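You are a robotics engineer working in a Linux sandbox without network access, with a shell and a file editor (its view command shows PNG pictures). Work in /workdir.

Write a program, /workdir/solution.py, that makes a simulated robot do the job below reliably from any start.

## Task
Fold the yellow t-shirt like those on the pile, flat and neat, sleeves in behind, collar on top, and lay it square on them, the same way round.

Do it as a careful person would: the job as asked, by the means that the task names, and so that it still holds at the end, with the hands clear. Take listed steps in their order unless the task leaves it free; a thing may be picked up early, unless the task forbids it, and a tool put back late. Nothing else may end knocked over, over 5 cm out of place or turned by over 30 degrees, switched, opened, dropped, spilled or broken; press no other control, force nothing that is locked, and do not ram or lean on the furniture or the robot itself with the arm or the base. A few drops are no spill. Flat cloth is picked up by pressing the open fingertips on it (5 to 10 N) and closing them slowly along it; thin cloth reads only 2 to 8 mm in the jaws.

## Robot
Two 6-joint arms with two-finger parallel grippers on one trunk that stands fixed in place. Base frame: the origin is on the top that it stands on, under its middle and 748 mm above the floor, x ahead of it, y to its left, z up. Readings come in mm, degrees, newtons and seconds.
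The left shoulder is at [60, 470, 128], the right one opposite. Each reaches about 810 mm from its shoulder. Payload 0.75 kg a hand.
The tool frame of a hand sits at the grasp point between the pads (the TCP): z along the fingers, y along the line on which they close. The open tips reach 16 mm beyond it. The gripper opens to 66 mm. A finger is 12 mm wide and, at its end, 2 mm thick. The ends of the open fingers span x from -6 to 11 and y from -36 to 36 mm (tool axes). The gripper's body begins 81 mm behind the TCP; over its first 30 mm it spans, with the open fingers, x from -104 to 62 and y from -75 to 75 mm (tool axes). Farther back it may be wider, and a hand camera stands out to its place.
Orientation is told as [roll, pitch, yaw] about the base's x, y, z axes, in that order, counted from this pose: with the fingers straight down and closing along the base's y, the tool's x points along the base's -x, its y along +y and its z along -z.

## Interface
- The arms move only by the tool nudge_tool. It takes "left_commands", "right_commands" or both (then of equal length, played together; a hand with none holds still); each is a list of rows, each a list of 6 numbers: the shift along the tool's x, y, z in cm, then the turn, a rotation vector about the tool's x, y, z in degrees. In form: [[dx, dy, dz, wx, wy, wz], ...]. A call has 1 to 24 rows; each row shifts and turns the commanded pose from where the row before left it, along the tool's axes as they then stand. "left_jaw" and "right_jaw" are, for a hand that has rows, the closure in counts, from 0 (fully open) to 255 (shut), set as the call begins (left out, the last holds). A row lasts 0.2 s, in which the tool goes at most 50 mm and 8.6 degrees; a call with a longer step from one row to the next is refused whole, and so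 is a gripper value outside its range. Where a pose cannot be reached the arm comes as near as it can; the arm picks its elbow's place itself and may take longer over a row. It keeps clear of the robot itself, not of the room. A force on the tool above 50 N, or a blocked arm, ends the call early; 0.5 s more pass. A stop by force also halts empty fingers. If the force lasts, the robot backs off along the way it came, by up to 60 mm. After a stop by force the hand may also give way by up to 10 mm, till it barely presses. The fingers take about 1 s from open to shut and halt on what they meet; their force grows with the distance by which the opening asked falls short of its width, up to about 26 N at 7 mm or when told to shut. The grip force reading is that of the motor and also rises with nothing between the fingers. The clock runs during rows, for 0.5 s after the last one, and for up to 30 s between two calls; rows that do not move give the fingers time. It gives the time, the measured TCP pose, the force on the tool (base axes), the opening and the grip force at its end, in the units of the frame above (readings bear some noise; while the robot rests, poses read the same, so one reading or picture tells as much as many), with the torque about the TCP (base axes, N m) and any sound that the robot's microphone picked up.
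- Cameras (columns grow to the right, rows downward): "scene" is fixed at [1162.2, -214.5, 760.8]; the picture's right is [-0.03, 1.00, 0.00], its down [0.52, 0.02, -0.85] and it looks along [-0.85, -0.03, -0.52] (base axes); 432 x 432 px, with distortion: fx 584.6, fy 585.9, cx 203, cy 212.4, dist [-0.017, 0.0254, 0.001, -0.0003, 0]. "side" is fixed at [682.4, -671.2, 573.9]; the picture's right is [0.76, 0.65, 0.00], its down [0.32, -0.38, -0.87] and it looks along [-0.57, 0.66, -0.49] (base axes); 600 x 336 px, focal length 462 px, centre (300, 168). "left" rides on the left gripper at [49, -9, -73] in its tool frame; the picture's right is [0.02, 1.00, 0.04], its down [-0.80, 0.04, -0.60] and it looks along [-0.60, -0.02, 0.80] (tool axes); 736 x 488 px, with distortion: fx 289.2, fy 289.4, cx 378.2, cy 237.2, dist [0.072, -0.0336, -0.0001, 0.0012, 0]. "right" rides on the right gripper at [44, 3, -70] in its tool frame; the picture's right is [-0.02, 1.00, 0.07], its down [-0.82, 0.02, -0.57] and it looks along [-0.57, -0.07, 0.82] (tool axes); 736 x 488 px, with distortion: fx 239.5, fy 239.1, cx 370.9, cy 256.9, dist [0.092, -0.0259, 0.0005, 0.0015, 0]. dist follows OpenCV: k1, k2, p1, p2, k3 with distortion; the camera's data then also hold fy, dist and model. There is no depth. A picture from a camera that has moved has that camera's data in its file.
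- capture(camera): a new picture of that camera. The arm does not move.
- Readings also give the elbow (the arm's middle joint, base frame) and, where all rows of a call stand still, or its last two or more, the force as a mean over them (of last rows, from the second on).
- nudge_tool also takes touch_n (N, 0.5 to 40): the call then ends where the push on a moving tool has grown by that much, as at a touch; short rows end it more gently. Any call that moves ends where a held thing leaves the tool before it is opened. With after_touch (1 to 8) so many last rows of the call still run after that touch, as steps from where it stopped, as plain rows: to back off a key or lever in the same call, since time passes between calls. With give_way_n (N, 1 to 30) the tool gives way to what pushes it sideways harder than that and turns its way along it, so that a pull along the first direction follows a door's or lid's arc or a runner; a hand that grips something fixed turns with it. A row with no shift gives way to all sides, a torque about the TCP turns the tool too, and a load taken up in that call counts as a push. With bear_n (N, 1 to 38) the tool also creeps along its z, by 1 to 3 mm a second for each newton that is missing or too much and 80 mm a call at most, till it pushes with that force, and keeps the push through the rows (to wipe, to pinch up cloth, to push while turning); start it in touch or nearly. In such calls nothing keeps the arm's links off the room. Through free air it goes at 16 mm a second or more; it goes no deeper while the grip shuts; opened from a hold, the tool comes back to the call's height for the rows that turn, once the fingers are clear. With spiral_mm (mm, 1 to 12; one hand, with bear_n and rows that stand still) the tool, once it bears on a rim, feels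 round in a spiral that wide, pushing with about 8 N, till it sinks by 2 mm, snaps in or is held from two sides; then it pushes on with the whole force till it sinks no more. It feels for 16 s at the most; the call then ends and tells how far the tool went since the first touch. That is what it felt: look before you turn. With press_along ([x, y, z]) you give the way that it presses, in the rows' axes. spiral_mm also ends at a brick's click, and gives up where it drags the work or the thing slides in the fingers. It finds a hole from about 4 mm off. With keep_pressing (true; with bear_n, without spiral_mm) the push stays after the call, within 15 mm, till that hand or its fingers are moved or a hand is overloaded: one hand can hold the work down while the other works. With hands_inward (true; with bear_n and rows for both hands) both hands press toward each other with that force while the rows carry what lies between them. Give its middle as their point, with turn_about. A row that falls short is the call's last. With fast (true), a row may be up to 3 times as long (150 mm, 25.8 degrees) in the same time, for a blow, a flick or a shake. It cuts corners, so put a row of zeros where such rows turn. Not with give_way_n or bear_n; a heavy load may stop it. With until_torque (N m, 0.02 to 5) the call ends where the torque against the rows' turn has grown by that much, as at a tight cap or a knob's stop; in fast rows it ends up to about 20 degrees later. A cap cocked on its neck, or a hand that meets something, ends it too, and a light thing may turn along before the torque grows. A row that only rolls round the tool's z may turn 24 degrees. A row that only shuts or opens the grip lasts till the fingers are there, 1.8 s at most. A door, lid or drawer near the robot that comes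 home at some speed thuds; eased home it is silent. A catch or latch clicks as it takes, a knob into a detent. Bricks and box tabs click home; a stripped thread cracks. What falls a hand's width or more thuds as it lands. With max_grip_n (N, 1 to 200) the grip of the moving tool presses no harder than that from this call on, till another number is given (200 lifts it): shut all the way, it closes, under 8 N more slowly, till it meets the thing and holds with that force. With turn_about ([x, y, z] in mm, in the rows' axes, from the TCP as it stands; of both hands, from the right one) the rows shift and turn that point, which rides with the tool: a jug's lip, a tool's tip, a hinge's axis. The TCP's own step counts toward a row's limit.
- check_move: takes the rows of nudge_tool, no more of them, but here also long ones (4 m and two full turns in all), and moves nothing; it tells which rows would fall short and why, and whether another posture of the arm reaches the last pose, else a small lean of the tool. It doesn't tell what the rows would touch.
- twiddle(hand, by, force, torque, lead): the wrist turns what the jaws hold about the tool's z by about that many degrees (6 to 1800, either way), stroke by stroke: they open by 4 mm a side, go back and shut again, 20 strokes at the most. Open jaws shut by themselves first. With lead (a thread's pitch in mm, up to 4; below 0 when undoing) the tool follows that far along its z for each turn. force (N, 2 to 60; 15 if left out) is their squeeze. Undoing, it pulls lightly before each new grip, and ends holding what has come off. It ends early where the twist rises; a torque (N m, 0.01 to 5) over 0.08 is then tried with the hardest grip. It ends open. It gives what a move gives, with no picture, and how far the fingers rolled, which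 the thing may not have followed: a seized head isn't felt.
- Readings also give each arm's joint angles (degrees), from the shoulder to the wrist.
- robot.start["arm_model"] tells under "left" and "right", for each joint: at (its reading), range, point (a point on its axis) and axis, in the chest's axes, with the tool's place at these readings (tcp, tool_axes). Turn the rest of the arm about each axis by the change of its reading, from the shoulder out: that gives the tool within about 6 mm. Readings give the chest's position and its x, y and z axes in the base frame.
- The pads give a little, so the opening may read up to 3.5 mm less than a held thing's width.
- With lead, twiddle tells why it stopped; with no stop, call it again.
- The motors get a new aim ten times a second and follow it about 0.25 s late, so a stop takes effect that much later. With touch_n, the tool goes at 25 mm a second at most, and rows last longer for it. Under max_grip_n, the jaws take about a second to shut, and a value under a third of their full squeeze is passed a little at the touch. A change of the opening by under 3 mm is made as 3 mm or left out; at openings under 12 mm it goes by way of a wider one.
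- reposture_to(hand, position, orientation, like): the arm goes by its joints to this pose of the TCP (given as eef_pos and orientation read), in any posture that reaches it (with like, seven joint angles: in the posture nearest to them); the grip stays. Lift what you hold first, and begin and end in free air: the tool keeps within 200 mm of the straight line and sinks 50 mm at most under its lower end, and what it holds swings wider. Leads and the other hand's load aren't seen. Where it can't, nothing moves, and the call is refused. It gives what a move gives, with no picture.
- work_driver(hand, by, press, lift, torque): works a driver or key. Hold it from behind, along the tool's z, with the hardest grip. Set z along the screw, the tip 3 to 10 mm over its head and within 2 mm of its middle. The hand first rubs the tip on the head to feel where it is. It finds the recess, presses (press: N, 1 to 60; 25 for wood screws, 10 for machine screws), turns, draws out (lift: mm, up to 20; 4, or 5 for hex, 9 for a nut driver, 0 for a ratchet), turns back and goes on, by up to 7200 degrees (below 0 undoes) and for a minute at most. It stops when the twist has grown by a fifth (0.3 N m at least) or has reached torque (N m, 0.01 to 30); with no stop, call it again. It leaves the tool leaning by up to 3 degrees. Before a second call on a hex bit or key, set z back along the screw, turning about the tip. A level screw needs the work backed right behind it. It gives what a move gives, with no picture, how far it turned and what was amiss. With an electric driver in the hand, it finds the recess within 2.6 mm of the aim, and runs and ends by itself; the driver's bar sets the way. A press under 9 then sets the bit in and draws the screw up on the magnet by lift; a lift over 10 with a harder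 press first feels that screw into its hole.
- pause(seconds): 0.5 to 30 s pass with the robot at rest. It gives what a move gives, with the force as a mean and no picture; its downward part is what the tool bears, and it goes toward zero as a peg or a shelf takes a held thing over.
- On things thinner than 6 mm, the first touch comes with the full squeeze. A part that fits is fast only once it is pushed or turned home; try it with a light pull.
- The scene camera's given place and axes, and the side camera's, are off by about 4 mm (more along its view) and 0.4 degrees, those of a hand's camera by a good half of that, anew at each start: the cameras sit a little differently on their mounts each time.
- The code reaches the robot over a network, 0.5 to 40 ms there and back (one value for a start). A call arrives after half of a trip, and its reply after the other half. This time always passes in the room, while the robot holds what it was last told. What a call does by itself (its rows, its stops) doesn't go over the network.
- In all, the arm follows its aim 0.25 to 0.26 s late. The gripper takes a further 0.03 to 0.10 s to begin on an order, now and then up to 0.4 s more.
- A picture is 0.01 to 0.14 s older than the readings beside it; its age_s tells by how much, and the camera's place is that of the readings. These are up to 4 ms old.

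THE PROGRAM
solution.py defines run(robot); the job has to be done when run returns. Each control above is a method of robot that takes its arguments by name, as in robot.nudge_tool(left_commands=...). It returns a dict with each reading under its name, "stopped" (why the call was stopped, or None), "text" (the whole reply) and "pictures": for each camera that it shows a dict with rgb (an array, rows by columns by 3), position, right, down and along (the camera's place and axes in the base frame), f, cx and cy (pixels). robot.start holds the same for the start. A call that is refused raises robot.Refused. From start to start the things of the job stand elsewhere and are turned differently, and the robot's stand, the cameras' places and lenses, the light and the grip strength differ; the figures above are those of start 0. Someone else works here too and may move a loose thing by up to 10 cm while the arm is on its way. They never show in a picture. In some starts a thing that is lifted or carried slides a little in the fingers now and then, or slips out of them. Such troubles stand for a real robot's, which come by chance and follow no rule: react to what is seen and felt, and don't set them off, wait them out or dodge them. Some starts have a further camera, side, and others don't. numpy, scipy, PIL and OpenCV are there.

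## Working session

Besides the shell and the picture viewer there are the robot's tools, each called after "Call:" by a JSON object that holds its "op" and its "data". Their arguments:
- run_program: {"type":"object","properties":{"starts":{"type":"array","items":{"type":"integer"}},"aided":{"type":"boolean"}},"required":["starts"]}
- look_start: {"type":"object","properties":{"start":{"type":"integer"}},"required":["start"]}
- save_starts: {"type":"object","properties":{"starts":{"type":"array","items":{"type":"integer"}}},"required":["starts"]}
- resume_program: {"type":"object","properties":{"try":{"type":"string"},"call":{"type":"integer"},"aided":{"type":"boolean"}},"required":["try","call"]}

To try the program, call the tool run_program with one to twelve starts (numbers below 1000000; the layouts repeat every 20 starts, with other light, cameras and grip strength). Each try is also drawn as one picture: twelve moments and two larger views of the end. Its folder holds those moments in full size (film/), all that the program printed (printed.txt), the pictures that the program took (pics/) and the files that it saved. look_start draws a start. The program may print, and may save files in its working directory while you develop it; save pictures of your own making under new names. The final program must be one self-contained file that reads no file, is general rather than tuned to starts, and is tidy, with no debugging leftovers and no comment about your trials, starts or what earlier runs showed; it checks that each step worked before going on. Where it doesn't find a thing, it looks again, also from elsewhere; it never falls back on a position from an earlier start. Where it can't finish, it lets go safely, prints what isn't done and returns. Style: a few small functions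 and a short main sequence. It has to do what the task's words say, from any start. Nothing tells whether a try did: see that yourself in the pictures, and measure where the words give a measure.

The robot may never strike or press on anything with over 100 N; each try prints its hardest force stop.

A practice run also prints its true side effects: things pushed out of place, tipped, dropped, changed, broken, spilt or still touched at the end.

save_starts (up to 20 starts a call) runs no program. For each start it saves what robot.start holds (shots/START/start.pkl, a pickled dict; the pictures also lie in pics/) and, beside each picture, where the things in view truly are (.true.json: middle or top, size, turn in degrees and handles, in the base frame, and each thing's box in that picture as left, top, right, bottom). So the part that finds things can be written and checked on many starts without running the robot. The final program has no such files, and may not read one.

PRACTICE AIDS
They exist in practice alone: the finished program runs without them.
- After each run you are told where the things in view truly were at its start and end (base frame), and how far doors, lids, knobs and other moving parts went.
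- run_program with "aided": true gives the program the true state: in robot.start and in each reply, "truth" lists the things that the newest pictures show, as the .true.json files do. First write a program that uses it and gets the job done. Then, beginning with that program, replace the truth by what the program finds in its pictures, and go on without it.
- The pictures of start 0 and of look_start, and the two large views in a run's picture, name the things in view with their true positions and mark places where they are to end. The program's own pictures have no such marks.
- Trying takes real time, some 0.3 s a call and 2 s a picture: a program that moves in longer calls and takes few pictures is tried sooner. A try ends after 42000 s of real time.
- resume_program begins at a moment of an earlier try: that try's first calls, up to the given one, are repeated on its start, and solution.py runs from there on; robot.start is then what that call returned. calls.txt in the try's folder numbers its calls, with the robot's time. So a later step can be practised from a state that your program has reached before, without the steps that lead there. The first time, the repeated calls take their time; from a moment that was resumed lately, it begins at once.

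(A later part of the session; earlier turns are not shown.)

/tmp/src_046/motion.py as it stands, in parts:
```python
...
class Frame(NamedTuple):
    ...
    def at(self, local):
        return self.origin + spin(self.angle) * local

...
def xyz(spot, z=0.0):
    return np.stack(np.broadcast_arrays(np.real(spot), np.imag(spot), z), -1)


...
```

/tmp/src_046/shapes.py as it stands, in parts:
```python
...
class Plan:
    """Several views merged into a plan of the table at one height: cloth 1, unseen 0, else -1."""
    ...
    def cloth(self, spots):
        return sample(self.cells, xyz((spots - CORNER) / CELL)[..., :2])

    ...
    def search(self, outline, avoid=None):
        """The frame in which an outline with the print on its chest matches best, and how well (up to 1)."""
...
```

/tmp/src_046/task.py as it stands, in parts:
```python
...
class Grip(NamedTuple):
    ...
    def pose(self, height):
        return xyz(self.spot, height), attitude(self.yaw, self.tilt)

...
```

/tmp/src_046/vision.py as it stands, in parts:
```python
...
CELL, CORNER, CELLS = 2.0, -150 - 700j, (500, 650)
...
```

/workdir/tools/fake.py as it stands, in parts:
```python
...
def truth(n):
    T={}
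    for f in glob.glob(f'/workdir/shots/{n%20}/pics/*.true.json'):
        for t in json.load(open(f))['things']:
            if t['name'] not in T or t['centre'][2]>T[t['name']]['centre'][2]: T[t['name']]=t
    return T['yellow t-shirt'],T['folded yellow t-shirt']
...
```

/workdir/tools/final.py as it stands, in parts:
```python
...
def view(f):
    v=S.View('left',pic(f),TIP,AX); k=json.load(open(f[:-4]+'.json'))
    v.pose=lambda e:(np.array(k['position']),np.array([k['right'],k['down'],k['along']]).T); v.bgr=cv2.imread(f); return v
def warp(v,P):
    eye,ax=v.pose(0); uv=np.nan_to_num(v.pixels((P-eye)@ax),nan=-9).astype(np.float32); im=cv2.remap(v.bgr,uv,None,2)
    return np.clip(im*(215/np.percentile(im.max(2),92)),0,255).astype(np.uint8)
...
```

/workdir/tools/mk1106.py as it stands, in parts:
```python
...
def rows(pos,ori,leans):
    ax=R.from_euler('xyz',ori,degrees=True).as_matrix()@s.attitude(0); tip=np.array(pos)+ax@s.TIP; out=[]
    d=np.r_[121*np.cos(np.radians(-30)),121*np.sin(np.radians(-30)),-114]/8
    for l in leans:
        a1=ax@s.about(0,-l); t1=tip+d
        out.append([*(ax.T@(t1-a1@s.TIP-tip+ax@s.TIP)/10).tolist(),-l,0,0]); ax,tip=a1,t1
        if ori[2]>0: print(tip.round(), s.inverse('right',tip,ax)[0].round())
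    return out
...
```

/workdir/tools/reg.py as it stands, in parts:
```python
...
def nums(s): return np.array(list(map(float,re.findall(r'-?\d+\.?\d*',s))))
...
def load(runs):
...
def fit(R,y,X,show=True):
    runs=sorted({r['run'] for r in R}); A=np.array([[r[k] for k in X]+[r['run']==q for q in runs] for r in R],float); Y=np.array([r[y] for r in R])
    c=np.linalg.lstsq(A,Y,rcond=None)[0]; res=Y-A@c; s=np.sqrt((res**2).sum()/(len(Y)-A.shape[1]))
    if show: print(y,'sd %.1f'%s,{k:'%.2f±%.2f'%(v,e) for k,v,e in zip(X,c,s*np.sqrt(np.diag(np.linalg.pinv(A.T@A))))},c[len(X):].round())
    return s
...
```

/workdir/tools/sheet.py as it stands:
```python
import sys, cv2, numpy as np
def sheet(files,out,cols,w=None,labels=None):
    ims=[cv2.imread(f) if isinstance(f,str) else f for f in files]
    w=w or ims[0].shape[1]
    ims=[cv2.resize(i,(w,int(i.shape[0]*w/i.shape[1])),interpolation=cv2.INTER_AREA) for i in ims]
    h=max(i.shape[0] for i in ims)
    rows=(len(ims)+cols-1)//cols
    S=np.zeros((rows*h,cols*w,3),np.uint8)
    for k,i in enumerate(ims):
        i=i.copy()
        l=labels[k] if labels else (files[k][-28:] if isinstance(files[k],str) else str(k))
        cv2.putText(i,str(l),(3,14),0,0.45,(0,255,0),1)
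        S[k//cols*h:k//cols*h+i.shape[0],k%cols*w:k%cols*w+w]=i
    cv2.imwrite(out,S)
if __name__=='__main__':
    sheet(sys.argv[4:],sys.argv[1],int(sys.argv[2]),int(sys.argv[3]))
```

Call:
{"op": "run_program", "data": {"starts": [1206,1213,1214,1215,1216,1217,1218,1219,1220,1221,1222,1223]}}

```text
start 1206: the program ran to its end; ended at 280 s after 114 calls; force stops 0; side effects: none; picture: runs/046_start1206/film.png
truly, at the start (base frame, mm): yellow t-shirt middle [303.0, -195.0, -1.0], its own corners (two of the hem, then the upper outer ends) [[90.0, -56.0, -1.0], [106.0, -356.0, -1.0], [416.0, -420.0, 0.0], [391.0, 40.0, 0.0]], the middle of its top edge [483.0, -186.0, -1.0], 100% lying open; folded yellow t-shirt middle [245.0, 167.0, 48.0], turned 73.0 degrees; folded yellow t-shirt middle [246.0, 164.0, 27.0], turned 74.0 degrees; folded yellow t-shirt middle [253.0, 168.0, 7.0], turned 71.0 degrees
truly, at the end (base frame, mm): yellow t-shirt middle [251.0, 165.0, 70.0], its own corners (two of the hem, then the upper outer ends) [[152.0, 143.0, 64.0], [183.0, 225.0, 69.0], [190.0, 157.0, 70.0], [228.0, 194.0, 62.0]], the middle of its top edge [154.0, 183.0, 59.0], 29% lying open; folded yellow t-shirt middle [245.0, 167.0, 48.0], turned 73.0 degrees; folded yellow t-shirt middle [246.0, 164.0, 27.0], turned 74.0 degrees; folded yellow t-shirt middle [253.0, 168.0, 7.0], turned 71.0 degrees

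start 1213: the program ran to its end; ended at 282 s after 115 calls; force stops 0; side effects: none; picture: runs/046_start1213/film.png
truly, at the start (base frame, mm): yellow t-shirt middle [338.0, -126.0, -6.0], its own corners (two of the hem, then the upper outer ends) [[83.0, -143.0, -6.0], [271.0, -233.0, 1.0], [558.0, -250.0, -7.0], [272.0, 111.0, -6.0]], the middle of its top edge [477.0, -20.0, -7.0], 96% lying open; folded yellow t-shirt middle [100.0, 198.0, 42.0], turned 108.0 degrees; folded yellow t-shirt middle [103.0, 195.0, 21.0], turned 109.0 degrees; folded yellow t-shirt middle [106.0, 203.0, 1.0], turned 107.0 degrees
truly, at the end (base frame, mm): yellow t-shirt middle [111.0, 201.0, 62.0], its own corners (two of the hem, then the upper outer ends) [[38.0, 132.0, 56.0], [22.0, 263.0, 72.0], [65.0, 156.0, 65.0], [53.0, 192.0, 58.0]], the middle of its top edge [29.0, 155.0, 54.0], 29% lying open; folded yellow t-shirt middle [100.0, 198.0, 42.0], turned 108.0 degrees; folded yellow t-shirt middle [103.0, 195.0, 21.0], turned 109.0 degrees; folded yellow t-shirt middle [106.0, 203.0, 1.0], turned 107.0 degrees

start 1214: the program ran to its end; ended at 291 s after 119 calls; force stops 0; side effects: none; picture: runs/046_start1214/film.png
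truly, at the start (base frame, mm): yellow t-shirt middle [292.0, -193.0, -1.0], its own corners (two of the hem, then the upper outer ends) [[83.0, -48.0, -1.0], [91.0, -349.0, 0.0], [400.0, -420.0, 0.0], [387.0, 40.0, 0.0]], the middle of its top edge [472.0, -187.0, -1.0], 100% lying open; folded yellow t-shirt middle [355.0, 187.0, 48.0], turned 90.0 degrees; folded yellow t-shirt middle [353.0, 183.0, 27.0], turned 92.0 degrees; folded yellow t-shirt middle [359.0, 189.0, 7.0], turned 89.0 degrees
truly, at the end (base frame, mm): yellow t-shirt middle [352.0, 189.0, 71.0], its own corners (two of the hem, then the upper outer ends) [[275.0, 183.0, 66.0], [271.0, 219.0, 66.0], [289.0, 147.0, 77.0], [299.0, 218.0, 73.0]], the middle of its top edge [256.0, 175.0, 58.0], 28% lying open; folded yellow t-shirt middle [354.0, 188.0, 48.0], turned 90.0 degrees; folded yellow t-shirt middle [353.0, 183.0, 27.0], turned 92.0 degrees; folded yellow t-shirt middle [359.0, 189.0, 7.0], turned 89.0 degrees

start 1215: the program ran to its end; ended at 286 s after 117 calls; force stops 0; side effects: none; picture: runs/046_start1215/film.png
truly, at the start (base frame, mm): yellow t-shirt middle [334.0, -138.0, -6.0], its own corners (two of the hem, then the upper outer ends) [[92.0, -151.0, -8.0], [278.0, -386.0, -7.0], [356.0, -171.0, 6.0], [285.0, 101.0, -7.0]], the middle of its top edge [487.0, -35.0, -8.0], 92% lying open; folded yellow t-shirt middle [140.0, 198.0, 41.0], turned 131.0 degrees; folded yellow t-shirt middle [145.0, 192.0, 21.0], turned 133.0 degrees; folded yellow t-shirt middle [143.0, 201.0, 1.0], turned 130.0 degrees
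truly, at the end (base frame, mm): yellow t-shirt middle [143.0, 207.0, 65.0], its own corners (two of the hem, then the upper outer ends) [[120.0, 115.0, 53.0], [41.0, 187.0, 57.0], [128.0, 158.0, 62.0], [99.0, 191.0, 57.0]], the middle of its top edge [63.0, 150.0, 53.0], 28% lying open; folded yellow t-shirt middle [138.0, 201.0, 41.0], turned 132.0 degrees; folded yellow t-shirt middle [145.0, 192.0, 21.0], turned 133.0 degrees; folded yellow t-shirt middle [143.0, 201.0, 1.0], turned 130.0 degrees

start 1216: the program ran to its end; ended at 282 s after 117 calls; force stops 0; side effects: none; picture: runs/046_start1216/film.png
truly, at the start (base frame, mm): yellow t-shirt middle [295.0, -188.0, -3.0], its own corners (two of the hem, then the upper outer ends) [[77.0, -56.0, -3.0], [104.0, -356.0, -2.0], [416.0, -409.0, -2.0], [375.0, 50.0, -2.0]], the middle of its top edge [474.0, -172.0, -3.0], 100% lying open; folded yellow t-shirt middle [182.0, 197.0, 46.0], turned 120.0 degrees; folded yellow t-shirt middle [185.0, 192.0, 25.0], turned 121.0 degrees; folded yellow t-shirt middle [187.0, 198.0, 5.0], turned 119.0 degrees
truly, at the end (base frame, mm): yellow t-shirt middle [190.0, 203.0, 68.0], its own corners (two of the hem, then the upper outer ends) [[151.0, 89.0, 62.0], [96.0, 198.0, 69.0], [161.0, 157.0, 67.0], [147.0, 203.0, 61.0]], the middle of its top edge [103.0, 159.0, 61.0], 28% lying open; folded yellow t-shirt middle [182.0, 197.0, 46.0], turned 120.0 degrees; folded yellow t-shirt middle [185.0, 192.0, 25.0], turned 121.0 degrees; folded yellow t-shirt middle [187.0, 198.0, 5.0], turned 119.0 degrees

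start 1217: the program ran to its end; ended at 283 s after 116 calls; force stops 0; side effects: none; picture: runs/046_start1217/film.png
truly, at the start (base frame, mm): yellow t-shirt middle [290.0, -190.0, -2.0], its own corners (two of the hem, then the upper outer ends) [[80.0, -48.0, -3.0], [92.0, -349.0, -2.0], [401.0, -416.0, -2.0], [382.0, 44.0, -2.0]], the middle of its top edge [470.0, -183.0, -3.0], 100% lying open; folded yellow t-shirt middle [212.0, 150.0, 46.0], turned 119.0 degrees; folded yellow t-shirt middle [215.0, 146.0, 25.0], turned 120.0 degrees; folded yellow t-shirt middle [217.0, 152.0, 5.0], turned 117.0 degrees
truly, at the end (base frame, mm): yellow t-shirt middle [214.0, 152.0, 70.0], its own corners (two of the hem, then the upper outer ends) [[167.0, 76.0, 61.0], [129.0, 144.0, 67.0], [169.0, 99.0, 73.0], [156.0, 137.0, 70.0]], the middle of its top edge [132.0, 103.0, 58.0], 29% lying open; folded yellow t-shirt middle [212.0, 150.0, 46.0], turned 119.0 degrees; folded yellow t-shirt middle [215.0, 146.0, 25.0], turned 120.0 degrees; folded yellow t-shirt middle [217.0, 152.0, 5.0], turned 117.0 degrees

start 1218: the program ran to its end; ended at 309 s after 131 calls; force stops 0; side effects: none; picture: runs/046_start1218/film.png
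truly, at the start (base frame, mm): yellow t-shirt middle [342.0, -121.0, -7.0], its own corners (two of the hem, then the upper outer ends) [[90.0, -127.0, -8.0], [281.0, -360.0, -8.0], [567.0, -223.0, -8.0], [298.0, -45.0, 7.0]], the middle of its top edge [474.0, 2.0, -8.0], 96% lying open; folded yellow t-shirt middle [162.0, 217.0, 41.0], turned 132.0 degrees; folded yellow t-shirt middle [166.0, 212.0, 21.0], turned 133.0 degrees; folded yellow t-shirt middle [165.0, 221.0, 0.0], turned 131.0 degrees
truly, at the end (base frame, mm): yellow t-shirt middle [161.0, 224.0, 64.0], its own corners (two of the hem, then the upper outer ends) [[129.0, 139.0, 57.0], [88.0, 187.0, 57.0], [156.0, 172.0, 71.0], [113.0, 238.0, 63.0]], the middle of its top edge [91.0, 158.0, 53.0], 25% lying open; folded yellow t-shirt middle [162.0, 217.0, 41.0], turned 132.0 degrees; folded yellow t-shirt middle [166.0, 212.0, 21.0], turned 133.0 degrees; folded yellow t-shirt middle [165.0, 221.0, 0.0], turned 131.0 degrees

start 1219: the program ran to its end; ended at 274 s after 110 calls; force stops 0; side effects: none; picture: runs/046_start1219/film.png
truly, at the start (base frame, mm): yellow t-shirt middle [439.0, -103.0, 2.0], its own corners (two of the hem, then the upper outer ends) [[241.0, 56.0, 1.0], [232.0, -245.0, 1.0], [520.0, -334.0, 3.0], [552.0, 122.0, 2.0]], the middle of its top edge [617.0, -113.0, 1.0], 100% lying open; folded yellow t-shirt middle [427.0, 272.0, 50.0], turned 81.0 degrees; folded yellow t-shirt middle [425.0, 267.0, 30.0], turned 82.0 degrees; folded yellow t-shirt middle [432.0, 272.0, 9.0], turned 80.0 degrees
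truly, at the end (base frame, mm): yellow t-shirt middle [439.0, 268.0, 74.0], its own corners (two of the hem, then the upper outer ends) [[364.0, 253.0, 64.0], [371.0, 321.0, 65.0], [393.0, 240.0, 85.0], [392.0, 315.0, 69.0]], the middle of its top edge [335.0, 269.0, 62.0], 28% lying open; price stand middle [197.0, 441.0, 55.0], turned 92.0 degrees; folded yellow t-shirt middle [433.0, 268.0, 50.0], turned 83.0 degrees; folded yellow t-shirt middle [426.0, 267.0, 30.0], turned 82.0 degrees; folded yellow t-shirt middle [432.0, 272.0, 9.0], turned 80.0 degrees

start 1220: the program ran to its end; ended at 292 s after 119 calls; force stops 0; side effects: none; picture: runs/046_start1220/film.png
truly, at the start (base frame, mm): yellow t-shirt middle [254.0, -188.0, -5.0], its own corners (two of the hem, then the upper outer ends) [[56.0, -33.0, -7.0], [45.0, -334.0, -6.0], [375.0, -382.0, -7.0], [368.0, 31.0, -6.0]], the middle of its top edge [427.0, -204.0, -4.0], 99% lying open; folded yellow t-shirt middle [339.0, 184.0, 42.0], turned 88.0 degrees; folded yellow t-shirt middle [338.0, 179.0, 22.0], turned 89.0 degrees; folded yellow t-shirt middle [343.0, 185.0, 1.0], turned 86.0 degrees
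truly, at the end (base frame, mm): yellow t-shirt middle [339.0, 182.0, 65.0], its own corners (two of the hem, then the upper outer ends) [[262.0, 166.0, 61.0], [254.0, 225.0, 60.0], [295.0, 149.0, 77.0], [283.0, 206.0, 67.0]], the middle of its top edge [245.0, 194.0, 58.0], 28% lying open; folded yellow t-shirt middle [339.0, 184.0, 42.0], turned 88.0 degrees; folded yellow t-shirt middle [338.0, 179.0, 22.0], turned 89.0 degrees; folded yellow t-shirt middle [343.0, 185.0, 1.0], turned 86.0 degrees

start 1221: the program ran to its end; ended at 292 s after 119 calls; force stops 0; side effects: none; picture: runs/046_start1221/film.png
truly, at the start (base frame, mm): yellow t-shirt middle [352.0, -143.0, -6.0], its own corners (two of the hem, then the upper outer ends) [[99.0, -159.0, -7.0], [292.0, -390.0, -6.0], [578.0, -255.0, -5.0], [282.0, 98.0, -5.0]], the middle of its top edge [491.0, -27.0, -7.0], 100% lying open; folded yellow t-shirt middle [168.0, 196.0, 42.0], turned 132.0 degrees; folded yellow t-shirt middle [171.0, 190.0, 22.0], turned 133.0 degrees; folded yellow t-shirt middle [170.0, 200.0, 1.0], turned 131.0 degrees
truly, at the end (base frame, mm): yellow t-shirt middle [168.0, 203.0, 66.0], its own corners (two of the hem, then the upper outer ends) [[150.0, 104.0, 57.0], [100.0, 185.0, 70.0], [135.0, 163.0, 67.0], [116.0, 171.0, 58.0]], the middle of its top edge [96.0, 142.0, 54.0], 29% lying open; folded yellow t-shirt middle [168.0, 203.0, 42.0], turned 132.0 degrees; folded yellow t-shirt middle [166.0, 194.0, 22.0], turned 133.0 degrees; folded yellow t-shirt middle [165.0, 203.0, 1.0], turned 130.0 degrees

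start 1222: the program ran to its end; ended at 292 s after 121 calls; force stops 0; side effects: none; picture: runs/046_start1222/film.png
truly, at the start (base frame, mm): yellow t-shirt middle [296.0, -193.0, -6.0], its own corners (two of the hem, then the upper outer ends) [[84.0, -54.0, -8.0], [106.0, -355.0, -7.0], [421.0, -405.0, -8.0], [403.0, 23.0, -8.0]], the middle of its top edge [429.0, -216.0, -8.0], 96% lying open; folded yellow t-shirt middle [211.0, 198.0, 41.0], turned 96.0 degrees; folded yellow t-shirt middle [211.0, 192.0, 20.0], turned 97.0 degrees; folded yellow t-shirt middle [215.0, 200.0, 0.0], turned 94.0 degrees
truly, at the end (base frame, mm): yellow t-shirt middle [211.0, 198.0, 65.0], its own corners (two of the hem, then the upper outer ends) [[141.0, 151.0, 70.0], [120.0, 211.0, 60.0], [171.0, 169.0, 75.0], [167.0, 204.0, 58.0]], the middle of its top edge [117.0, 190.0, 57.0], 29% lying open; folded yellow t-shirt middle [211.0, 198.0, 41.0], turned 96.0 degrees; folded yellow t-shirt middle [211.0, 192.0, 20.0], turned 97.0 degrees; folded yellow t-shirt middle [215.0, 200.0, 0.0], turned 94.0 degrees

start 1223: the program ran to its end; ended at 297 s after 119 calls; force stops 0; side effects: none; picture: runs/046_start1223/film.png
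truly, at the start (base frame, mm): yellow t-shirt middle [398.0, -200.0, -2.0], its own corners (two of the hem, then the upper outer ends) [[205.0, -37.0, -3.0], [185.0, -337.0, -3.0], [486.0, -435.0, -2.0], [508.0, 21.0, 7.0]], the middle of its top edge [575.0, -209.0, -3.0], 100% lying open; folded yellow t-shirt middle [408.0, 197.0, 46.0], turned 96.0 degrees; folded yellow t-shirt middle [408.0, 188.0, 26.0], turned 97.0 degrees; folded yellow t-shirt middle [412.0, 195.0, 5.0], turned 95.0 degrees; price stand middle [94.0, 330.0, 51.0], turned 21.0 degrees
truly, at the end (base frame, mm): yellow t-shirt middle [414.0, 202.0, 72.0], its own corners (two of the hem, then the upper outer ends) [[325.0, 159.0, 66.0], [334.0, 205.0, 62.0], [376.0, 169.0, 71.0], [406.0, 251.0, 72.0]], the middle of its top edge [317.0, 187.0, 62.0], 24% lying open; folded yellow t-shirt middle [408.0, 197.0, 46.0], turned 96.0 degrees; folded yellow t-shirt middle [408.0, 188.0, 26.0], turned 97.0 degrees; price stand middle [94.0, 330.0, 51.0], turned 21.0 degrees; folded yellow t-shirt middle [412.0, 195.0, 5.0], turned 95.0 degrees
```

```bash
cd /workdir && python3 tools/final.py 046
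```

```text
1206 size 184 x 208 edges vs box: collar +3 fold +6 left +9 right -5 widths [179.5 177.5 163. ] fill 0.86 
1213 size 200 x 198 edges vs box: collar -7 fold +6 left +12 right +8 widths [170.5 183.  148. ] fill 0.80 
1214 size 181 x 208 edges vs box: collar +11 fold -2 left +7 right -6 widths [173.5 176.  156.5] fill 0.85 
1215 size 193 x 203 edges vs box: collar +1 fold +3 left +4 right +9 widths [184.5 175.5 132.5] fill 0.79 
1216 size 199 x 203 edges vs box: collar -3 fold +7 left +13 right +5 widths [145.5 177.  162. ] fill 0.79 
1217 size 203 x 204 edges vs box: collar +4 fold +1 left +14 right +9 widths [203.  187.  157.5] fill 0.81 
1218 size 172 x 202 edges vs box: collar +1 fold +2 left -7 right +0 widths [170.5 157.5 150. ] fill 0.83 
1219 size 181 x 216 edges vs box: collar +5 fold +12 left +10 right -9 widths [163.  174.5 153. ] fill 0.84 
1220 size 193 x 200 edges vs box: collar +0 fold +0 left +12 right +1 widths [189.5 184.  160. ] fill 0.86 
1221 size 211 x 202 edges vs box: collar +1 fold +2 left +14 right +17 widths [210.5 188.  160. ] fill 0.80 
1222 size 188 x 211 edges vs box: collar +12 fold +0 left +7 right +1 widths [160.  181.  163.5] fill 0.84 
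1223 size 175 x 206 edges vs box: collar +3 fold +4 left -3 right -1 widths [167.  164.5 148.5] fill 0.84 
```

View /workdir/view/b.png

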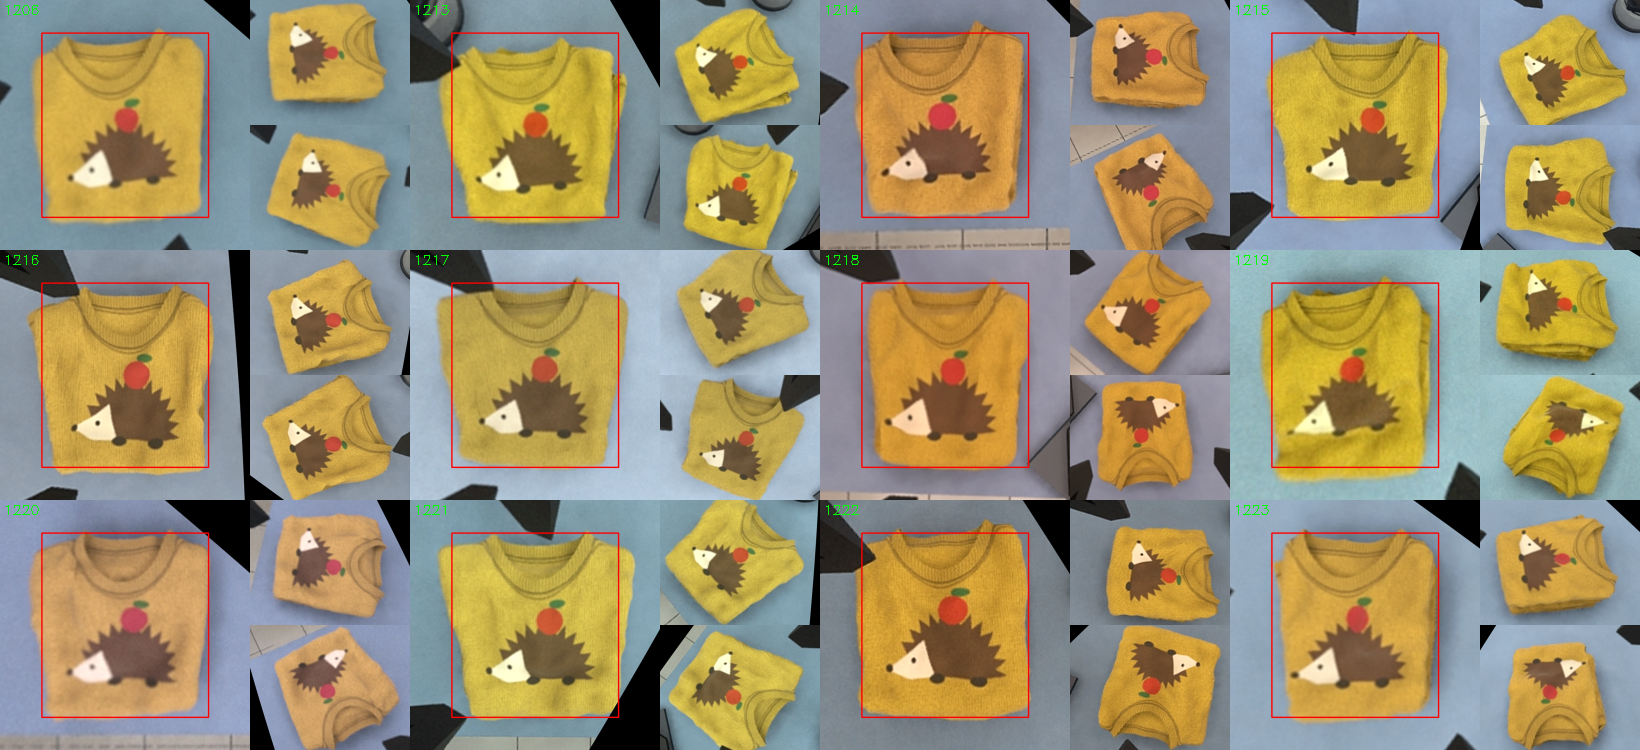

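```bash
cd /workdir && cat tools/strips.py; python3 tools/strips.py 1221 1217 1213 1216 1218 1223; cat tools/reg.py tools/flaps.py
```

```text
"""top views of the shirt at each look of the right hand (raw poses), for final-build runs"""
import sys,glob,json,cv2,numpy as np
sys.path.insert(0,'/workdir'); sys.path.insert(0,'/workdir/tools')
import solution as S
from sheet import sheet
from segcmp import pic,TIP,AX
from fake import truth
def view(f):
    v=S.View('left',pic(f),TIP,AX); k=json.load(open(f[:-4]+'.json'))
    v.pose=lambda e:(np.array(k['position']),np.array([k['right'],k['down'],k['along']]).T); v.bgr=cv2.imread(f); return v
def warp(v,P):
    eye,ax=v.pose(0); uv=np.nan_to_num(v.pixels((P-eye)@ax),nan=-9).astype(np.float32); im=cv2.remap(v.bgr,uv,None,2)
    return np.clip(im*(215/np.percentile(im.max(2),92)),0,255).astype(np.uint8)
ims=[];L=[]
for n in sys.argv[1:]:
    d=sorted(glob.glob(f'/workdir/runs/*_start{n}'))[-1]
    fs=[f for f in sorted(glob.glob(d+'/pics/*right.png'))]; z=[json.load(open(f[:-4]+'.json'))['position'][2] for f in fs]
    low=[i for i in range(len(fs)) if z[i]<200][-3:]; P=truth(int(n))[1]; h=P['centre'][2]-42
    for stage,i in enumerate(low):
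        best=None
        for f in fs[i-2:i]:
            v=view(f); p=S.Plan([v],0,h); o=S.trimmed(*[81]*stage); F,s=p.search(o,avoid=complex(*P['centre'][:2])+120*S.spin(np.arange(0,360,45)))
            if best is None or s>best[0]: best=s,F,v
        s,F,v=best; Lc=np.arange(430,-40,-1.)[:,None]+1j*np.arange(250 if stage==0 else 130,-250 if stage<2 else -130,-1.); im=warp(v,S.xyz(F.at(Lc),h)).copy()
        cv2.polylines(im,[np.int32(np.c_[Lc[0,0].imag-o.imag,430-o.real])],True,(0,0,255))
        row=im if stage==0 else np.hstack([row,im])
    ims.append(row); L.append(n)
sheet(ims,'/workdir/view/a.png',2,800,L)
import sys,glob,re,cv2,numpy as np
from scipy import ndimage
np.set_printoptions(precision=2,suppress=True,linewidth=200)
def nums(s): return np.array(list(map(float,re.findall(r'-?\d+\.?\d*',s))))
def hands(l): return [(nums(a),nums(b)) for a,b in re.findall(r'[lr] \[([^\]]*)\] e \[([^\]]*)\]',l)]
def mask(f,c):
    b,g,r=cv2.split(cv2.GaussianBlur(cv2.imread(f).astype(np.float32),(0,0),1)+6); y=np.log(g/b)
    m=ndimage.binary_fill_holes(y>0.45*np.percentile(y,90)); lb,_=ndimage.label(m); return lb==lb[c]
BAD=[]
def load(runs):
  R=[]
  for run in runs:
    for d in sorted(glob.glob(f'/workdir/runs/{run}_*')):
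      try:
        L=open(d+'/log.txt').read().split('\n'); E=[l for l in L if l.startswith('END')]
        n=int(d.split('start')[1]); Ts=[i for i,l in enumerate(L) if l.startswith('   T')]; it=Ts[-2]; c=nums(L[it])[:15].reshape(5,3)
        (l,el),(r,er)=hands(L[it-1]); u=(r-l)/np.linalg.norm(r-l); H=(c-(l+r)/2)@u; w=np.cross(u,[0,0,1])
        (l2,el2),(r2,er2)=hands(L[Ts[-1]-1])
        i0=max(i for i,x in enumerate(L) if x.startswith('close')); ip=max(i for i in range(i0,it) if re.search(r'w \d\.\d',L[i]) and len(hands(L[i]))==2 and hands(L[i])[0][0][2]<30)
        (pl,epl),(pr,epr)=hands(L[ip]); pu=(pr-pl)*[1,1,0]; pu/=np.linalg.norm(pu); pw=np.cross(pu,[0,0,1])
        e=nums(E[-1]); ed=nums([x for x in L if x.startswith('edges')][-1]); land=nums([x for x in L if x.startswith('landing')][-1]); st=nums([x for x in L if x.startswith('strip')][-1])
        C=e[2:10].reshape(4,2); e[2:10]=np.ravel([C[np.argmax(C@q)] for q in ((1,-1),(1,1),(-1,1),(-1,-1))])
        pile=nums([x for x in L if x.startswith('pile')][-1])
        m=mask(sorted(glob.glob(d+'/plan*shirt.png'))[-1],(300,270)); A=np.arange(20,356,5)
        S=np.array([[270-np.flatnonzero(m[440-a])[0],np.flatnonzero(m[440-a])[-1]-269] for a in A]); mid=(S[:,0]-S[:,1])/2
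        up=np.polyfit(A[A>=200],mid[A>=200],1)[0]*170; lo=-np.polyfit(A[A<=200],mid[A<=200],1)[0]*170
        em=mask(d+'/end_top.png',(200,200)); F=np.array([[135-np.flatnonzero(em[2*(440-a)])[0]/2,np.flatnonzero(em[2*(440-a)])[-1]/2-134.5] for a in range(225,366,5)])
        R.append(dict(run=run,n=n,top=(e[3]+e[5])/2,low=(e[7]+e[9])/2,L=max(e[5],e[7]),Rr=-min(e[3],e[9]),hl=e[11],hr=e[13],hgl=H[0],hgr=H[1],wt=e[5]-e[3],wl=e[7]-e[9],pwl=float(re.findall(r"w (\S+)",L[it-1])[0]),pwr=float(re.findall(r"w (\S+)",L[it-1])[1]),neck=e[19],hem=(e[11]+e[13])/2,hangneck=H[4],hanghem=H[:2].mean(),perr=e[23],
          dalong=(epr-epl)@pw,pdu=(epr+epl)@pu/2,dz=er[2]-el[2],du=(er+el)@u/2,dw=(er-el)@w,dz2=er2[2]-el2[2],du2=(er2+el2)@u/2,dw2=(er2-el2)@w,lean=land[1],short=land[3],outw=land[4],prnt=ed[2],up=up,lo=lo,
          turn=(np.degrees(np.arctan2(u[1],u[0])-np.arctan2(pu[1],pu[0]))+180)%360-180,px=pile[3],py=pile[4],pang=pile[2]%360,gap=np.linalg.norm(r-l),sang=st[3],
          shw=S[A>=300].sum(1).max(),hemw=S[A<=80].sum(1).max(),midw=S[A==200].sum(),FL=F[:,0].max(),FR=F[:,1].max()))
      except Exception as x: import traceback; BAD.append((d[-12:],traceback.extract_tb(x.__traceback__)[0].lineno))
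  return R
def fit(R,y,X,show=True):
    runs=sorted({r['run'] for r in R}); A=np.array([[r[k] for k in X]+[r['run']==q for q in runs] for r in R],float); Y=np.array([r[y] for r in R])
    c=np.linalg.lstsq(A,Y,rcond=None)[0]; res=Y-A@c; s=np.sqrt((res**2).sum()/(len(Y)-A.shape[1]))
    if show: print(y,'sd %.1f'%s,{k:'%.2f±%.2f'%(v,e) for k,v,e in zip(X,c,s*np.sqrt(np.diag(np.linalg.pinv(A.T@A))))},c[len(X):].round())
    return s
if __name__=='__main__':
  R=[r for r in load(sys.argv[1:]) if abs(r['top'])<40 and abs(r['hem'])<50]; print(len(R))
  feats='dalong pdu dz du dw dz2 du2 dw2 lean short outw prnt up lo turn px py pang gap sang'.split()
  for r in R: r['top0']=r['top']-r['perr']; r['low0']=r['low']-r['perr']; r['hem0']=r['hem']-r['perr']; r['neck0']=r['neck']-r['perr']
  for y in 'top top0 low low0 neck0 hem0 hangneck hanghem perr L Rr'.split():
    X=[]; s=fit(R,y,X,False); print('--',y,'sd %.1f'%s)
    while True:
        t,k=min((fit(R,y,X+[k],False),k) for k in feats+['shw','hemw']*(y[0]=='F') if k not in X)
        if t>s*0.965: break
        s=t; X.append(k)
    fit(R,y,X)
  print({k:'%.1f±%.1f'%(np.mean([r[k] for r in R]),np.std([r[k] for r in R])) for k in feats})
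"""how far the tucked corners lie inside their fold lines"""
import sys,glob,re,numpy as np
def nums(s): return np.array(list(map(float,re.findall(r'-?\d+\.?\d*',s))))
def hands(l): return [(nums(a),nums(b)) for a,b in re.findall(r'[lr] \[([^\]]*)\] e \[([^\]]*)\]',l)]
rows=[]
for run in sys.argv[1:]:
  for d in glob.glob(f'/workdir/runs/{run}_*'):
    L=open(d+'/log.txt').read().split('\n'); E=[l for l in L if l.startswith('END')]; Ts=[i for i,l in enumerate(L) if l.startswith('   T')]
    if not E or len(Ts)<4: continue
    n=int(d.split('start')[1]); out=[]
    for it,s in ((Ts[-4],1),(Ts[-3],-1)):
        H=hands(L[it-1])
        if len(H)<2: break
        c=nums(L[it])[:15].reshape(5,3); (l,el),(r,er)=H; u=(r-l)/np.linalg.norm(r-l); w=s*np.cross(u,[0,0,1]); D=(c-l)@w
        out.append('hem %3.0f z%2.0f slv %3.0f ez %3.0f %3.0f'%(D[0 if s>0 else 1],c[0 if s>0 else 1,2]-c[:,2].min(),D[3 if s>0 else 2],el[2],er[2])+(' len %3.0f'%np.linalg.norm(r-l) if s>0 else ' Lhem %3.0f'%(172-D[0])))
    it=Ts[-2]; c=nums(L[it])[:15].reshape(5,3); (l,el),(r,er)=hands(L[it-1]); u=(r-l)/np.linalg.norm(r-l); Hh=(c-(l+r)/2)@u
    e=nums(E[-1]); rows.append((n%20,f"{run}_{n} "+' | '.join(out)+f" | hang {Hh[0]:3.0f} {Hh[1]:3.0f} end {e[11]:3.0f} {e[13]:3.0f}"))
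for k,r in sorted(rows): print(k,r)
```

View /workdir/view/a.png

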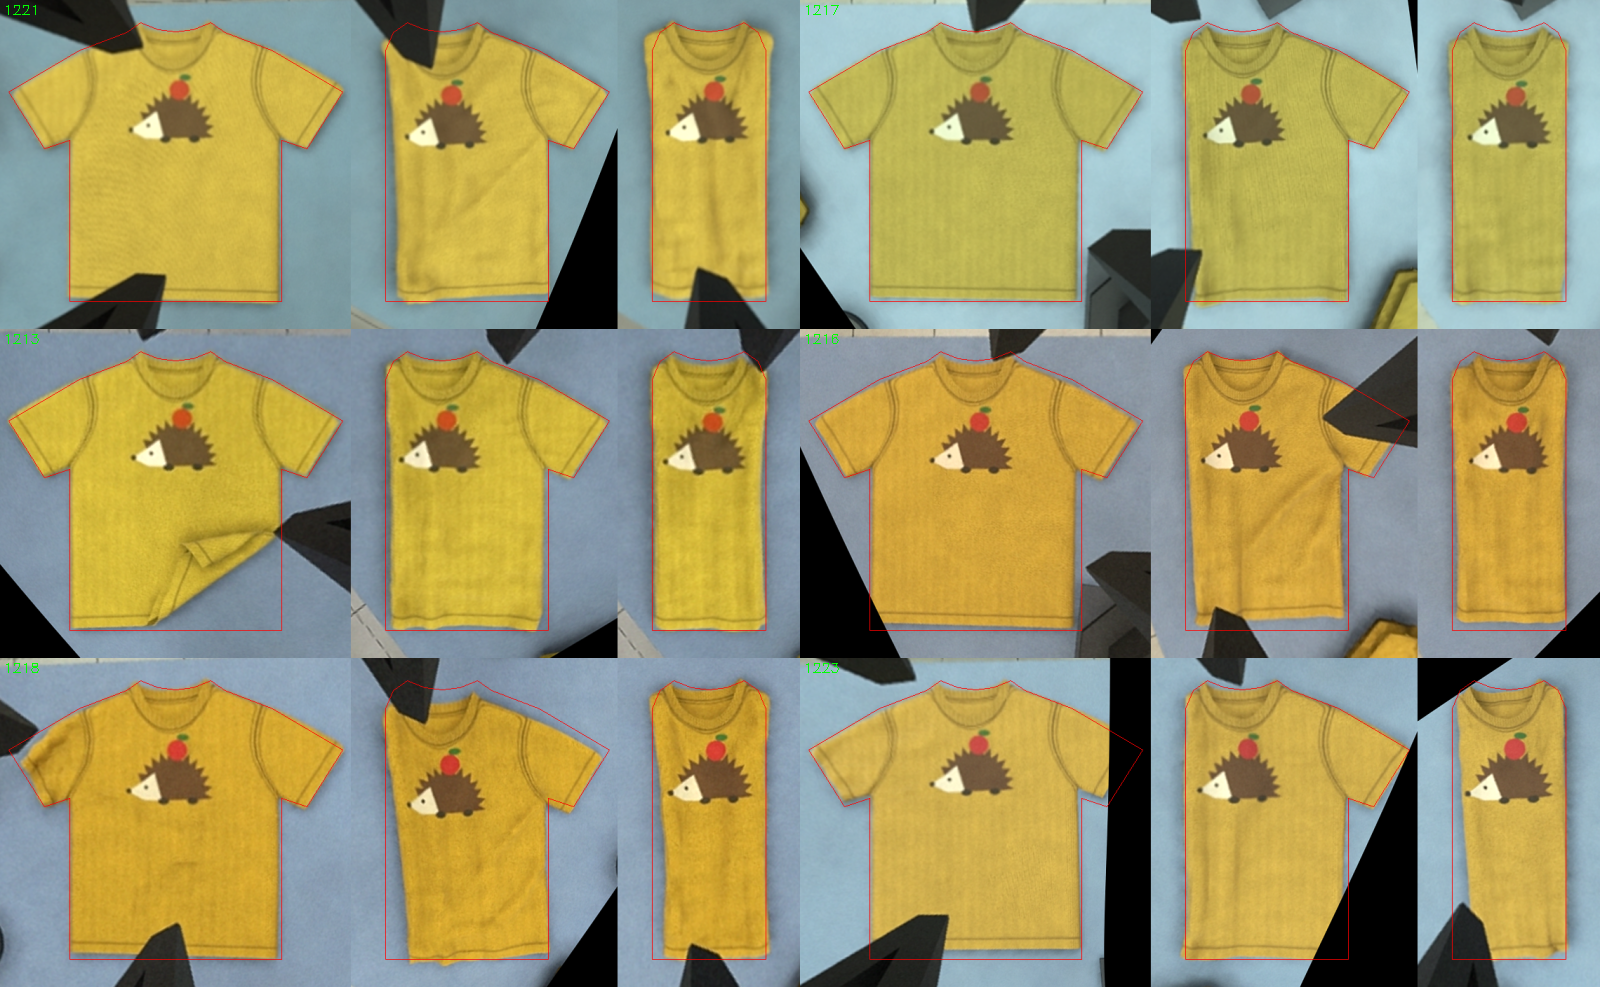

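```bash
cd /workdir && python3 tools/final.py 036 | cut -c1-130; python3 - <<'EOF'
import sys; sys.path.insert(0,'tools')
from reg import *
R=load(['036'])
for r in sorted(R,key=lambda r:r['n']): print(r['n'],{k:round(float(r[k])) for k in 'wt wl L Rr FL FR shw midw hemw'.split()})
EOF
grep -h END runs/036_start49[24]/log.txt; python3 -c "
import json;print([t for t in json.load(open('/workdir/shots/1/pics/000_scene.true.json'))['things'] if 'shirt' in t['name']][:2])"; ls runs | cut -c1-3 | uniq -c | tail -25 | tr '\n' ' '
```

```text
481 size 201 x 204 edges vs box: collar +3 fold +2 left +14 right +7 widths [198. 178. 159.] fill 0.81 
482 size 188 x 215 edges vs box: collar +13 fold +2 left +11 right -3 widths [113.5 180.5 180.5] fill 0.80 
484 size 174 x 212 edges vs box: collar +2 fold +11 left +5 right -11 widths [151.  168.  126.5] fill 0.82 
486 size 205 x 211 edges vs box: collar +7 fold +5 left +23 right +2 widths [202.  188.5 153.5] fill 0.80 
488 size 184 x 208 edges vs box: collar +2 fold +6 left +0 right +4 widths [179.5 170.5 151.5] fill 0.85 
490 size 185 x 197 edges vs box: collar +0 fold -1 left +5 right +0 widths [182.5 165.5 149.5] fill 0.81 
492 size 186 x 202 edges vs box: collar +0 fold +3 left +10 right -4 widths [183. 173. 165.] fill 0.86 
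494 size 180 x 202 edges vs box: collar +6 fold -3 left +2 right -2 widths [176.  169.5 157. ] fill 0.86 
496 size 180 x 202 edges vs box: collar -4 fold +7 left -8 right +8 widths [174.5 170.  159. ] fill 0.87 
497 size 198 x 204 edges vs box: collar +3 fold +1 left +11 right +7 widths [187.5 177.  154.5] fill 0.80 
498 size 194 x 204 edges vs box: collar +4 fold +1 left +11 right +2 widths [187.  178.5 159. ] fill 0.79 
502 size 184 x 205 edges vs box: collar +8 fold -1 left +0 right +3 widths [174.  172.5 166.5] fill 0.85 
481 {'wt': 192, 'wl': 152, 'L': 87, 'Rr': 105, 'FL': 93, 'FR': 102, 'shw': 168, 'midw': 150, 'hemw': 156}
482 {'wt': 172, 'wl': 164, 'L': 94, 'Rr': 82, 'FL': 98, 'FR': 84, 'shw': 165, 'midw': 167, 'hemw': 169}
484 {'wt': 163, 'wl': 143, 'L': 93, 'Rr': 73, 'FL': 93, 'FR': 82, 'shw': 161, 'midw': 155, 'hemw': 151}
486 {'wt': 191, 'wl': 153, 'L': 99, 'Rr': 92, 'FL': 108, 'FR': 89, 'shw': 167, 'midw': 162, 'hemw': 162}
488 {'wt': 176, 'wl': 141, 'L': 80, 'Rr': 96, 'FL': 86, 'FR': 91, 'shw': 156, 'midw': 150, 'hemw': 147}
490 {'wt': 191, 'wl': 136, 'L': 93, 'Rr': 98, 'FL': 92, 'FR': 92, 'shw': 156, 'midw': 143, 'hemw': 146}
492 {'wt': 167, 'wl': 140, 'L': 84, 'Rr': 83, 'FL': 90, 'FR': 88, 'shw': 163, 'midw': 156, 'hemw': 157}
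494 {'wt': 165, 'wl': 152, 'L': 87, 'Rr': 79, 'FL': 86, 'FR': 87, 'shw': 166, 'midw': 154, 'hemw': 154}
496 {'wt': 176, 'wl': 155, 'L': 78, 'Rr': 102, 'FL': 78, 'FR': 98, 'shw': 165, 'midw': 153, 'hemw': 161}
497 {'wt': 193, 'wl': 149, 'L': 99, 'Rr': 94, 'FL': 96, 'FR': 96, 'shw': 172, 'midw': 165, 'hemw': 162}
498 {'wt': 172, 'wl': 155, 'L': 79, 'Rr': 93, 'FL': 96, 'FR': 90, 'shw': 169, 'midw': 162, 'hemw': 164}
502 {'wt': 179, 'wl': 161, 'L': 85, 'Rr': 98, 'FL': 84, 'FR': 92, 'shw': 166, 'midw': 165, 'hemw': 170}
END {centre:[(-6,4)] corners:[(81,-77) (79,86) (-78,70) (-80,-68)] own_corners:[(88,68) (73,-12) (25,36) (15,-58)] neck:[(80,7)]} 46 0.23 pile (5,-2) 18
END {centre:[(-5,3)] corners:[(84,-83) (83,84) (-84,72) (-94,-68)] own_corners:[(90,66) (79,-15) (26,35) (17,-59)] neck:[(89,3)]} 36 0.26 pile (5,-2) 14
END {centre:[(1,-3)] corners:[(90,-82) (85,82) (-85,74) (-81,-79)] own_corners:[(80,24) (70,-21) (53,29) (41,-36)] neck:[(95,1)]} 34 0.25 pile (6,-3) 14
END {centre:[(2,-3)] corners:[(96,-78) (82,87) (-87,73) (-83,-79)] own_corners:[(81,23) (72,-23) (54,28) (44,-38)] neck:[(98,0)]} 30 0.27 pile (6,-3) 13
[{'name': 'yellow t-shirt', 'centre': [352.0, -143.0, -6.0], 'corners': [[99.0, -159.0, -7.0], [292.0, -390.0, -6.0], [578.0, -255.0, -5.0], [282.0, 98.0, -5.0]], 'top_z': 0.0, 'own_corners': [[99.0, -159.0, -7.0], [292.0, -390.0, -6.0], [578.0, -255.0, -5.0], [282.0, 98.0, -5.0]], 'lies_open': 1.0, 'neck': [491.0, -27.0, -7.0], 'box': [75, 219, 398, 446]}, {'name': 'folded yellow t-shirt', 'centre': [168.0, 196.0, 42.0], 'size': [180.0, 199.0, 20.0], 'yaw': 132.0, 'tilt': 0, 'foot_top_z': [32.0, 52.0], 'box': [-10, 254, 39, 358]}]
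     12 020      12 022       9 023      12 024      12 026      12 027       1 028       1 029       1 030      12 031      12 032      12 033      11 034      12 035      12 036      12 037       1 038       1 039       1 040       1 041       1 042       1 043       1 044       1 045      12 046 
```

```bash
cd /workdir && cat > tools/flare.py <<'EOF'
import sys; sys.path.insert(0,'tools')
from reg import *
R=[r for r in load(sys.argv[1:]) if abs(r['top'])<40 and abs(r['hem'])<50 and 120<r['wt']<240]; print(len(R))
for r in R:
    E=[l for l in open(f"/workdir/runs/{r['run']}_start{r['n']}/log.txt") if l.startswith('END')]
    C=nums(E[0])[2:10].reshape(4,2); r['wt0']=C[np.argmax(C@(1,1))][1]-C[np.argmax(C@(1,-1))][1]
    r['FW']=r['FL']+r['FR']; r['flare']=r['FW']-r['shw']; r['pat']=r['wt']-r['wt0']; r['aturn']=abs(r['turn']); r['rel']=r['gap']-r['midw']; r['pw']=r['pwl']+r['pwr']
for run in sys.argv[1:]:
    print(run,{k:'%.0f±%.0f'%(np.mean([r[k] for r in R if r['run']==run]),np.std([r[k] for r in R if r['run']==run])) for k in 'shw midw hemw wt FW wl flare pat gap'.split()})
for l in range(20): print(l,[(int(r['flare'])) for r in R if r['n']%20==l],[(int(r['wt'])) for r in R if r['n']%20==l])
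feats='dalong pdu dz du dw dz2 du2 dw2 lean short outw prnt up lo turn aturn px py pang gap sang shw midw hemw rel pw pwl pwr'.split()
for y in 'FW wt wl'.split():
    X=[]; s=fit(R,y,X,False); print('--',y,'sd %.1f'%s)
    while True:
        t,k=min((fit(R,y,X+[k],False),k) for k in feats if k not in X)
        if t>s*0.975: break
        s=t; X.append(k)
    fit(R,y,X)
EOF
python3 tools/flare.py 026 027 031 032 033 036
```

```text
71
026 {'shw': '174±9', 'midw': '162±9', 'hemw': '161±10', 'wt': '182±18', 'FW': '193±9', 'wl': '155±11', 'flare': '20±7', 'pat': '1±7', 'gap': '95±15'}
027 {'shw': '168±9', 'midw': '157±6', 'hemw': '159±8', 'wt': '181±8', 'FW': '189±11', 'wl': '154±7', 'flare': '20±8', 'pat': '4±3', 'gap': '90±8'}
031 {'shw': '161±4', 'midw': '154±4', 'hemw': '157±6', 'wt': '178±14', 'FW': '184±10', 'wl': '150±5', 'flare': '22±9', 'pat': '2±2', 'gap': '87±6'}
032 {'shw': '158±6', 'midw': '151±6', 'hemw': '157±8', 'wt': '169±9', 'FW': '176±5', 'wl': '145±10', 'flare': '18±6', 'pat': '1±2', 'gap': '84±3'}
033 {'shw': '175±4', 'midw': '162±4', 'hemw': '162±5', 'wt': '190±10', 'FW': '191±8', 'wl': '157±6', 'flare': '16±8', 'pat': '4±4', 'gap': '97±6'}
036 {'shw': '164±5', 'midw': '157±7', 'hemw': '158±8', 'wt': '178±11', 'FW': '183±8', 'wl': '150±8', 'flare': '18±7', 'pat': '3±4', 'gap': '88±5'}
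0 [9] [169]
1 [21, 16, 13, 27] [178, 179, 201, 192]
2 [14, 9, 17, 10] [197, 165, 172, 179]
3 [10, 8] [184, 178]
4 [30, 24, 15, 14] [174, 164, 187, 163]
5 [22, 31, 3] [176, 164, 177]
6 [21, 20, 23, 10, 11, 30] [191, 194, 174, 175, 192, 191]
7 [] []
8 [12, 33, 18, 15, 31, 21] [155, 188, 181, 170, 204, 176]
9 [10, 20, 13] [167, 159, 159]
10 [37, 26, 8, 28] [182, 175, 175, 191]
11 [23] [187]
12 [21, 18, 10, 19, 24, 16, 16] [150, 192, 173, 158, 158, 177, 167]
13 [13, 28, 16] [168, 190, 186]
14 [17, 7] [195, 165]
15 [13, 19, 11, 18] [207, 188, 183, 182]
16 [25, 31, 23, 21, 19, 20, 11] [179, 202, 197, 185, 172, 175, 176]
17 [47, 15, 14, 8, 20] [207, 149, 173, 192, 193]
18 [23, 29, 16] [190, 205, 172]
19 [23, 17] [185, 187]
-- FW sd 9.0
FW sd 7.8 {'shw': '0.69±0.14'} [73. 73. 72. 67. 70. 69.]
-- wt sd 12.5
wt sd 10.9 {'shw': '0.65±0.20', 'px': '-0.04±0.01'} [79. 81. 84. 76. 87. 80.]
-- wl sd 8.5
wl sd 4.8 {'midw': '0.99±0.09', 'lean': '0.07±0.02', 'outw': '0.60±0.19', 'dz': '0.36±0.13'} [-5.  0. -3. -4. -4. -5.]
```

```bash
cd /workdir && cat > tools/before.py <<'EOF'
import sys,glob,os,json,cv2,numpy as np
src=open('/workdir/tools/final.py').read().split('ims=[];L=[]')[0]; exec(src)
ims=[];L=[]
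for n in sys.argv[1:]:
    d=sorted(glob.glob(f'/workdir/runs/*_start{n}'))[-1]; n=int(n)
    fs=[f for f in sorted(glob.glob(d+'/pics/*.png')) if f.endswith(('left.png','right.png'))]
    last=max(i for i,f in enumerate(fs) if f.endswith('right.png'))
    b,a=view(fs[last-3]),view(fs[-2]); P=truth(n)[1]; z=P['centre'][2]; c=complex(*P['centre'][:2])
    pb=S.Plan([b],0,z+4); g=S.CORNER+S.CELL*(np.arange(S.CELLS[0])[:,None]+1j*np.arange(S.CELLS[1])); pb.cells[abs(g-c)>230]=-1
    F=pb.search(S.FOLDED)[0]; Lc=np.arange(135,-135,-.5)[:,None]+1j*np.arange(135,-135,-.5); W=F.at(Lc+303)
    for v,h in ((b,z+4),(a,z+28)):
        m=ndimage.binary_fill_holes(S.Plan([v],0,h).cloth(W)>0); lb,_=ndimage.label(m); m=lb==lb[270,270]; q=Lc[m]; w=m.sum(1)/2; rows=np.flatnonzero(w)
        pts=np.float32(np.c_[q.real,q.imag]); r=cv2.minAreaRect(pts)[1]
        print(n,np.ptp(q.imag),np.ptp(q.real),w[rows[[70,len(rows)//2,-50]]],'fill %.2f hull %.2f'%(m.sum()/4/r[0]/r[1],cv2.contourArea(cv2.convexHull(pts))/r[0]/r[1]),'cam z',v.pose(0)[0][2])
        im=warp(v,S.xyz(W,h)); cv2.rectangle(im,(90,71),(450,469),(0,0,255),2); ims.append(im); L.append(str(n))
sheet(ims,'/workdir/view/b.png',6,270,L)
EOF
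python3 tools/before.py 1221 1217 1215 1218 1219 1222
```

```text
1221 174.0 190.5 [172. 166. 154.] fill 0.88 hull 0.91 cam z 365.3
1221 206.0 197.5 [205.  182.  157.5] fill 0.81 hull 0.87 cam z 365.3
1217 172.0 189.5 [170.5 165.  157.5] fill 0.88 hull 0.92 cam z 367.6
1217 200.5 200.0 [199.5 184.  156. ] fill 0.81 hull 0.86 cam z 377.3
1215 167.5 187.5 [164.5 163.  143. ] fill 0.89 hull 0.92 cam z 372.7
1215 190.0 197.5 [183.5 172.  129. ] fill 0.81 hull 0.86 cam z 369.5
1218 173.5 192.5 [170.  167.5 160.5] fill 0.86 hull 0.92 cam z 404.5
1218 169.0 198.0 [167.  155.  148.5] fill 0.84 hull 0.91 cam z 401.4
1219 171.0 190.5 [171.  164.5 158.5] fill 0.89 hull 0.92 cam z 436.2
1219 179.0 214.0 [161.5 173.  150.5] fill 0.85 hull 0.89 cam z 434.7
1222 172.5 193.5 [170.5 169.  159.5] fill 0.89 hull 0.94 cam z 375.9
1222 183.5 209.5 [157.  177.  160.5] fill 0.85 hull 0.92 cam z 375.7
```

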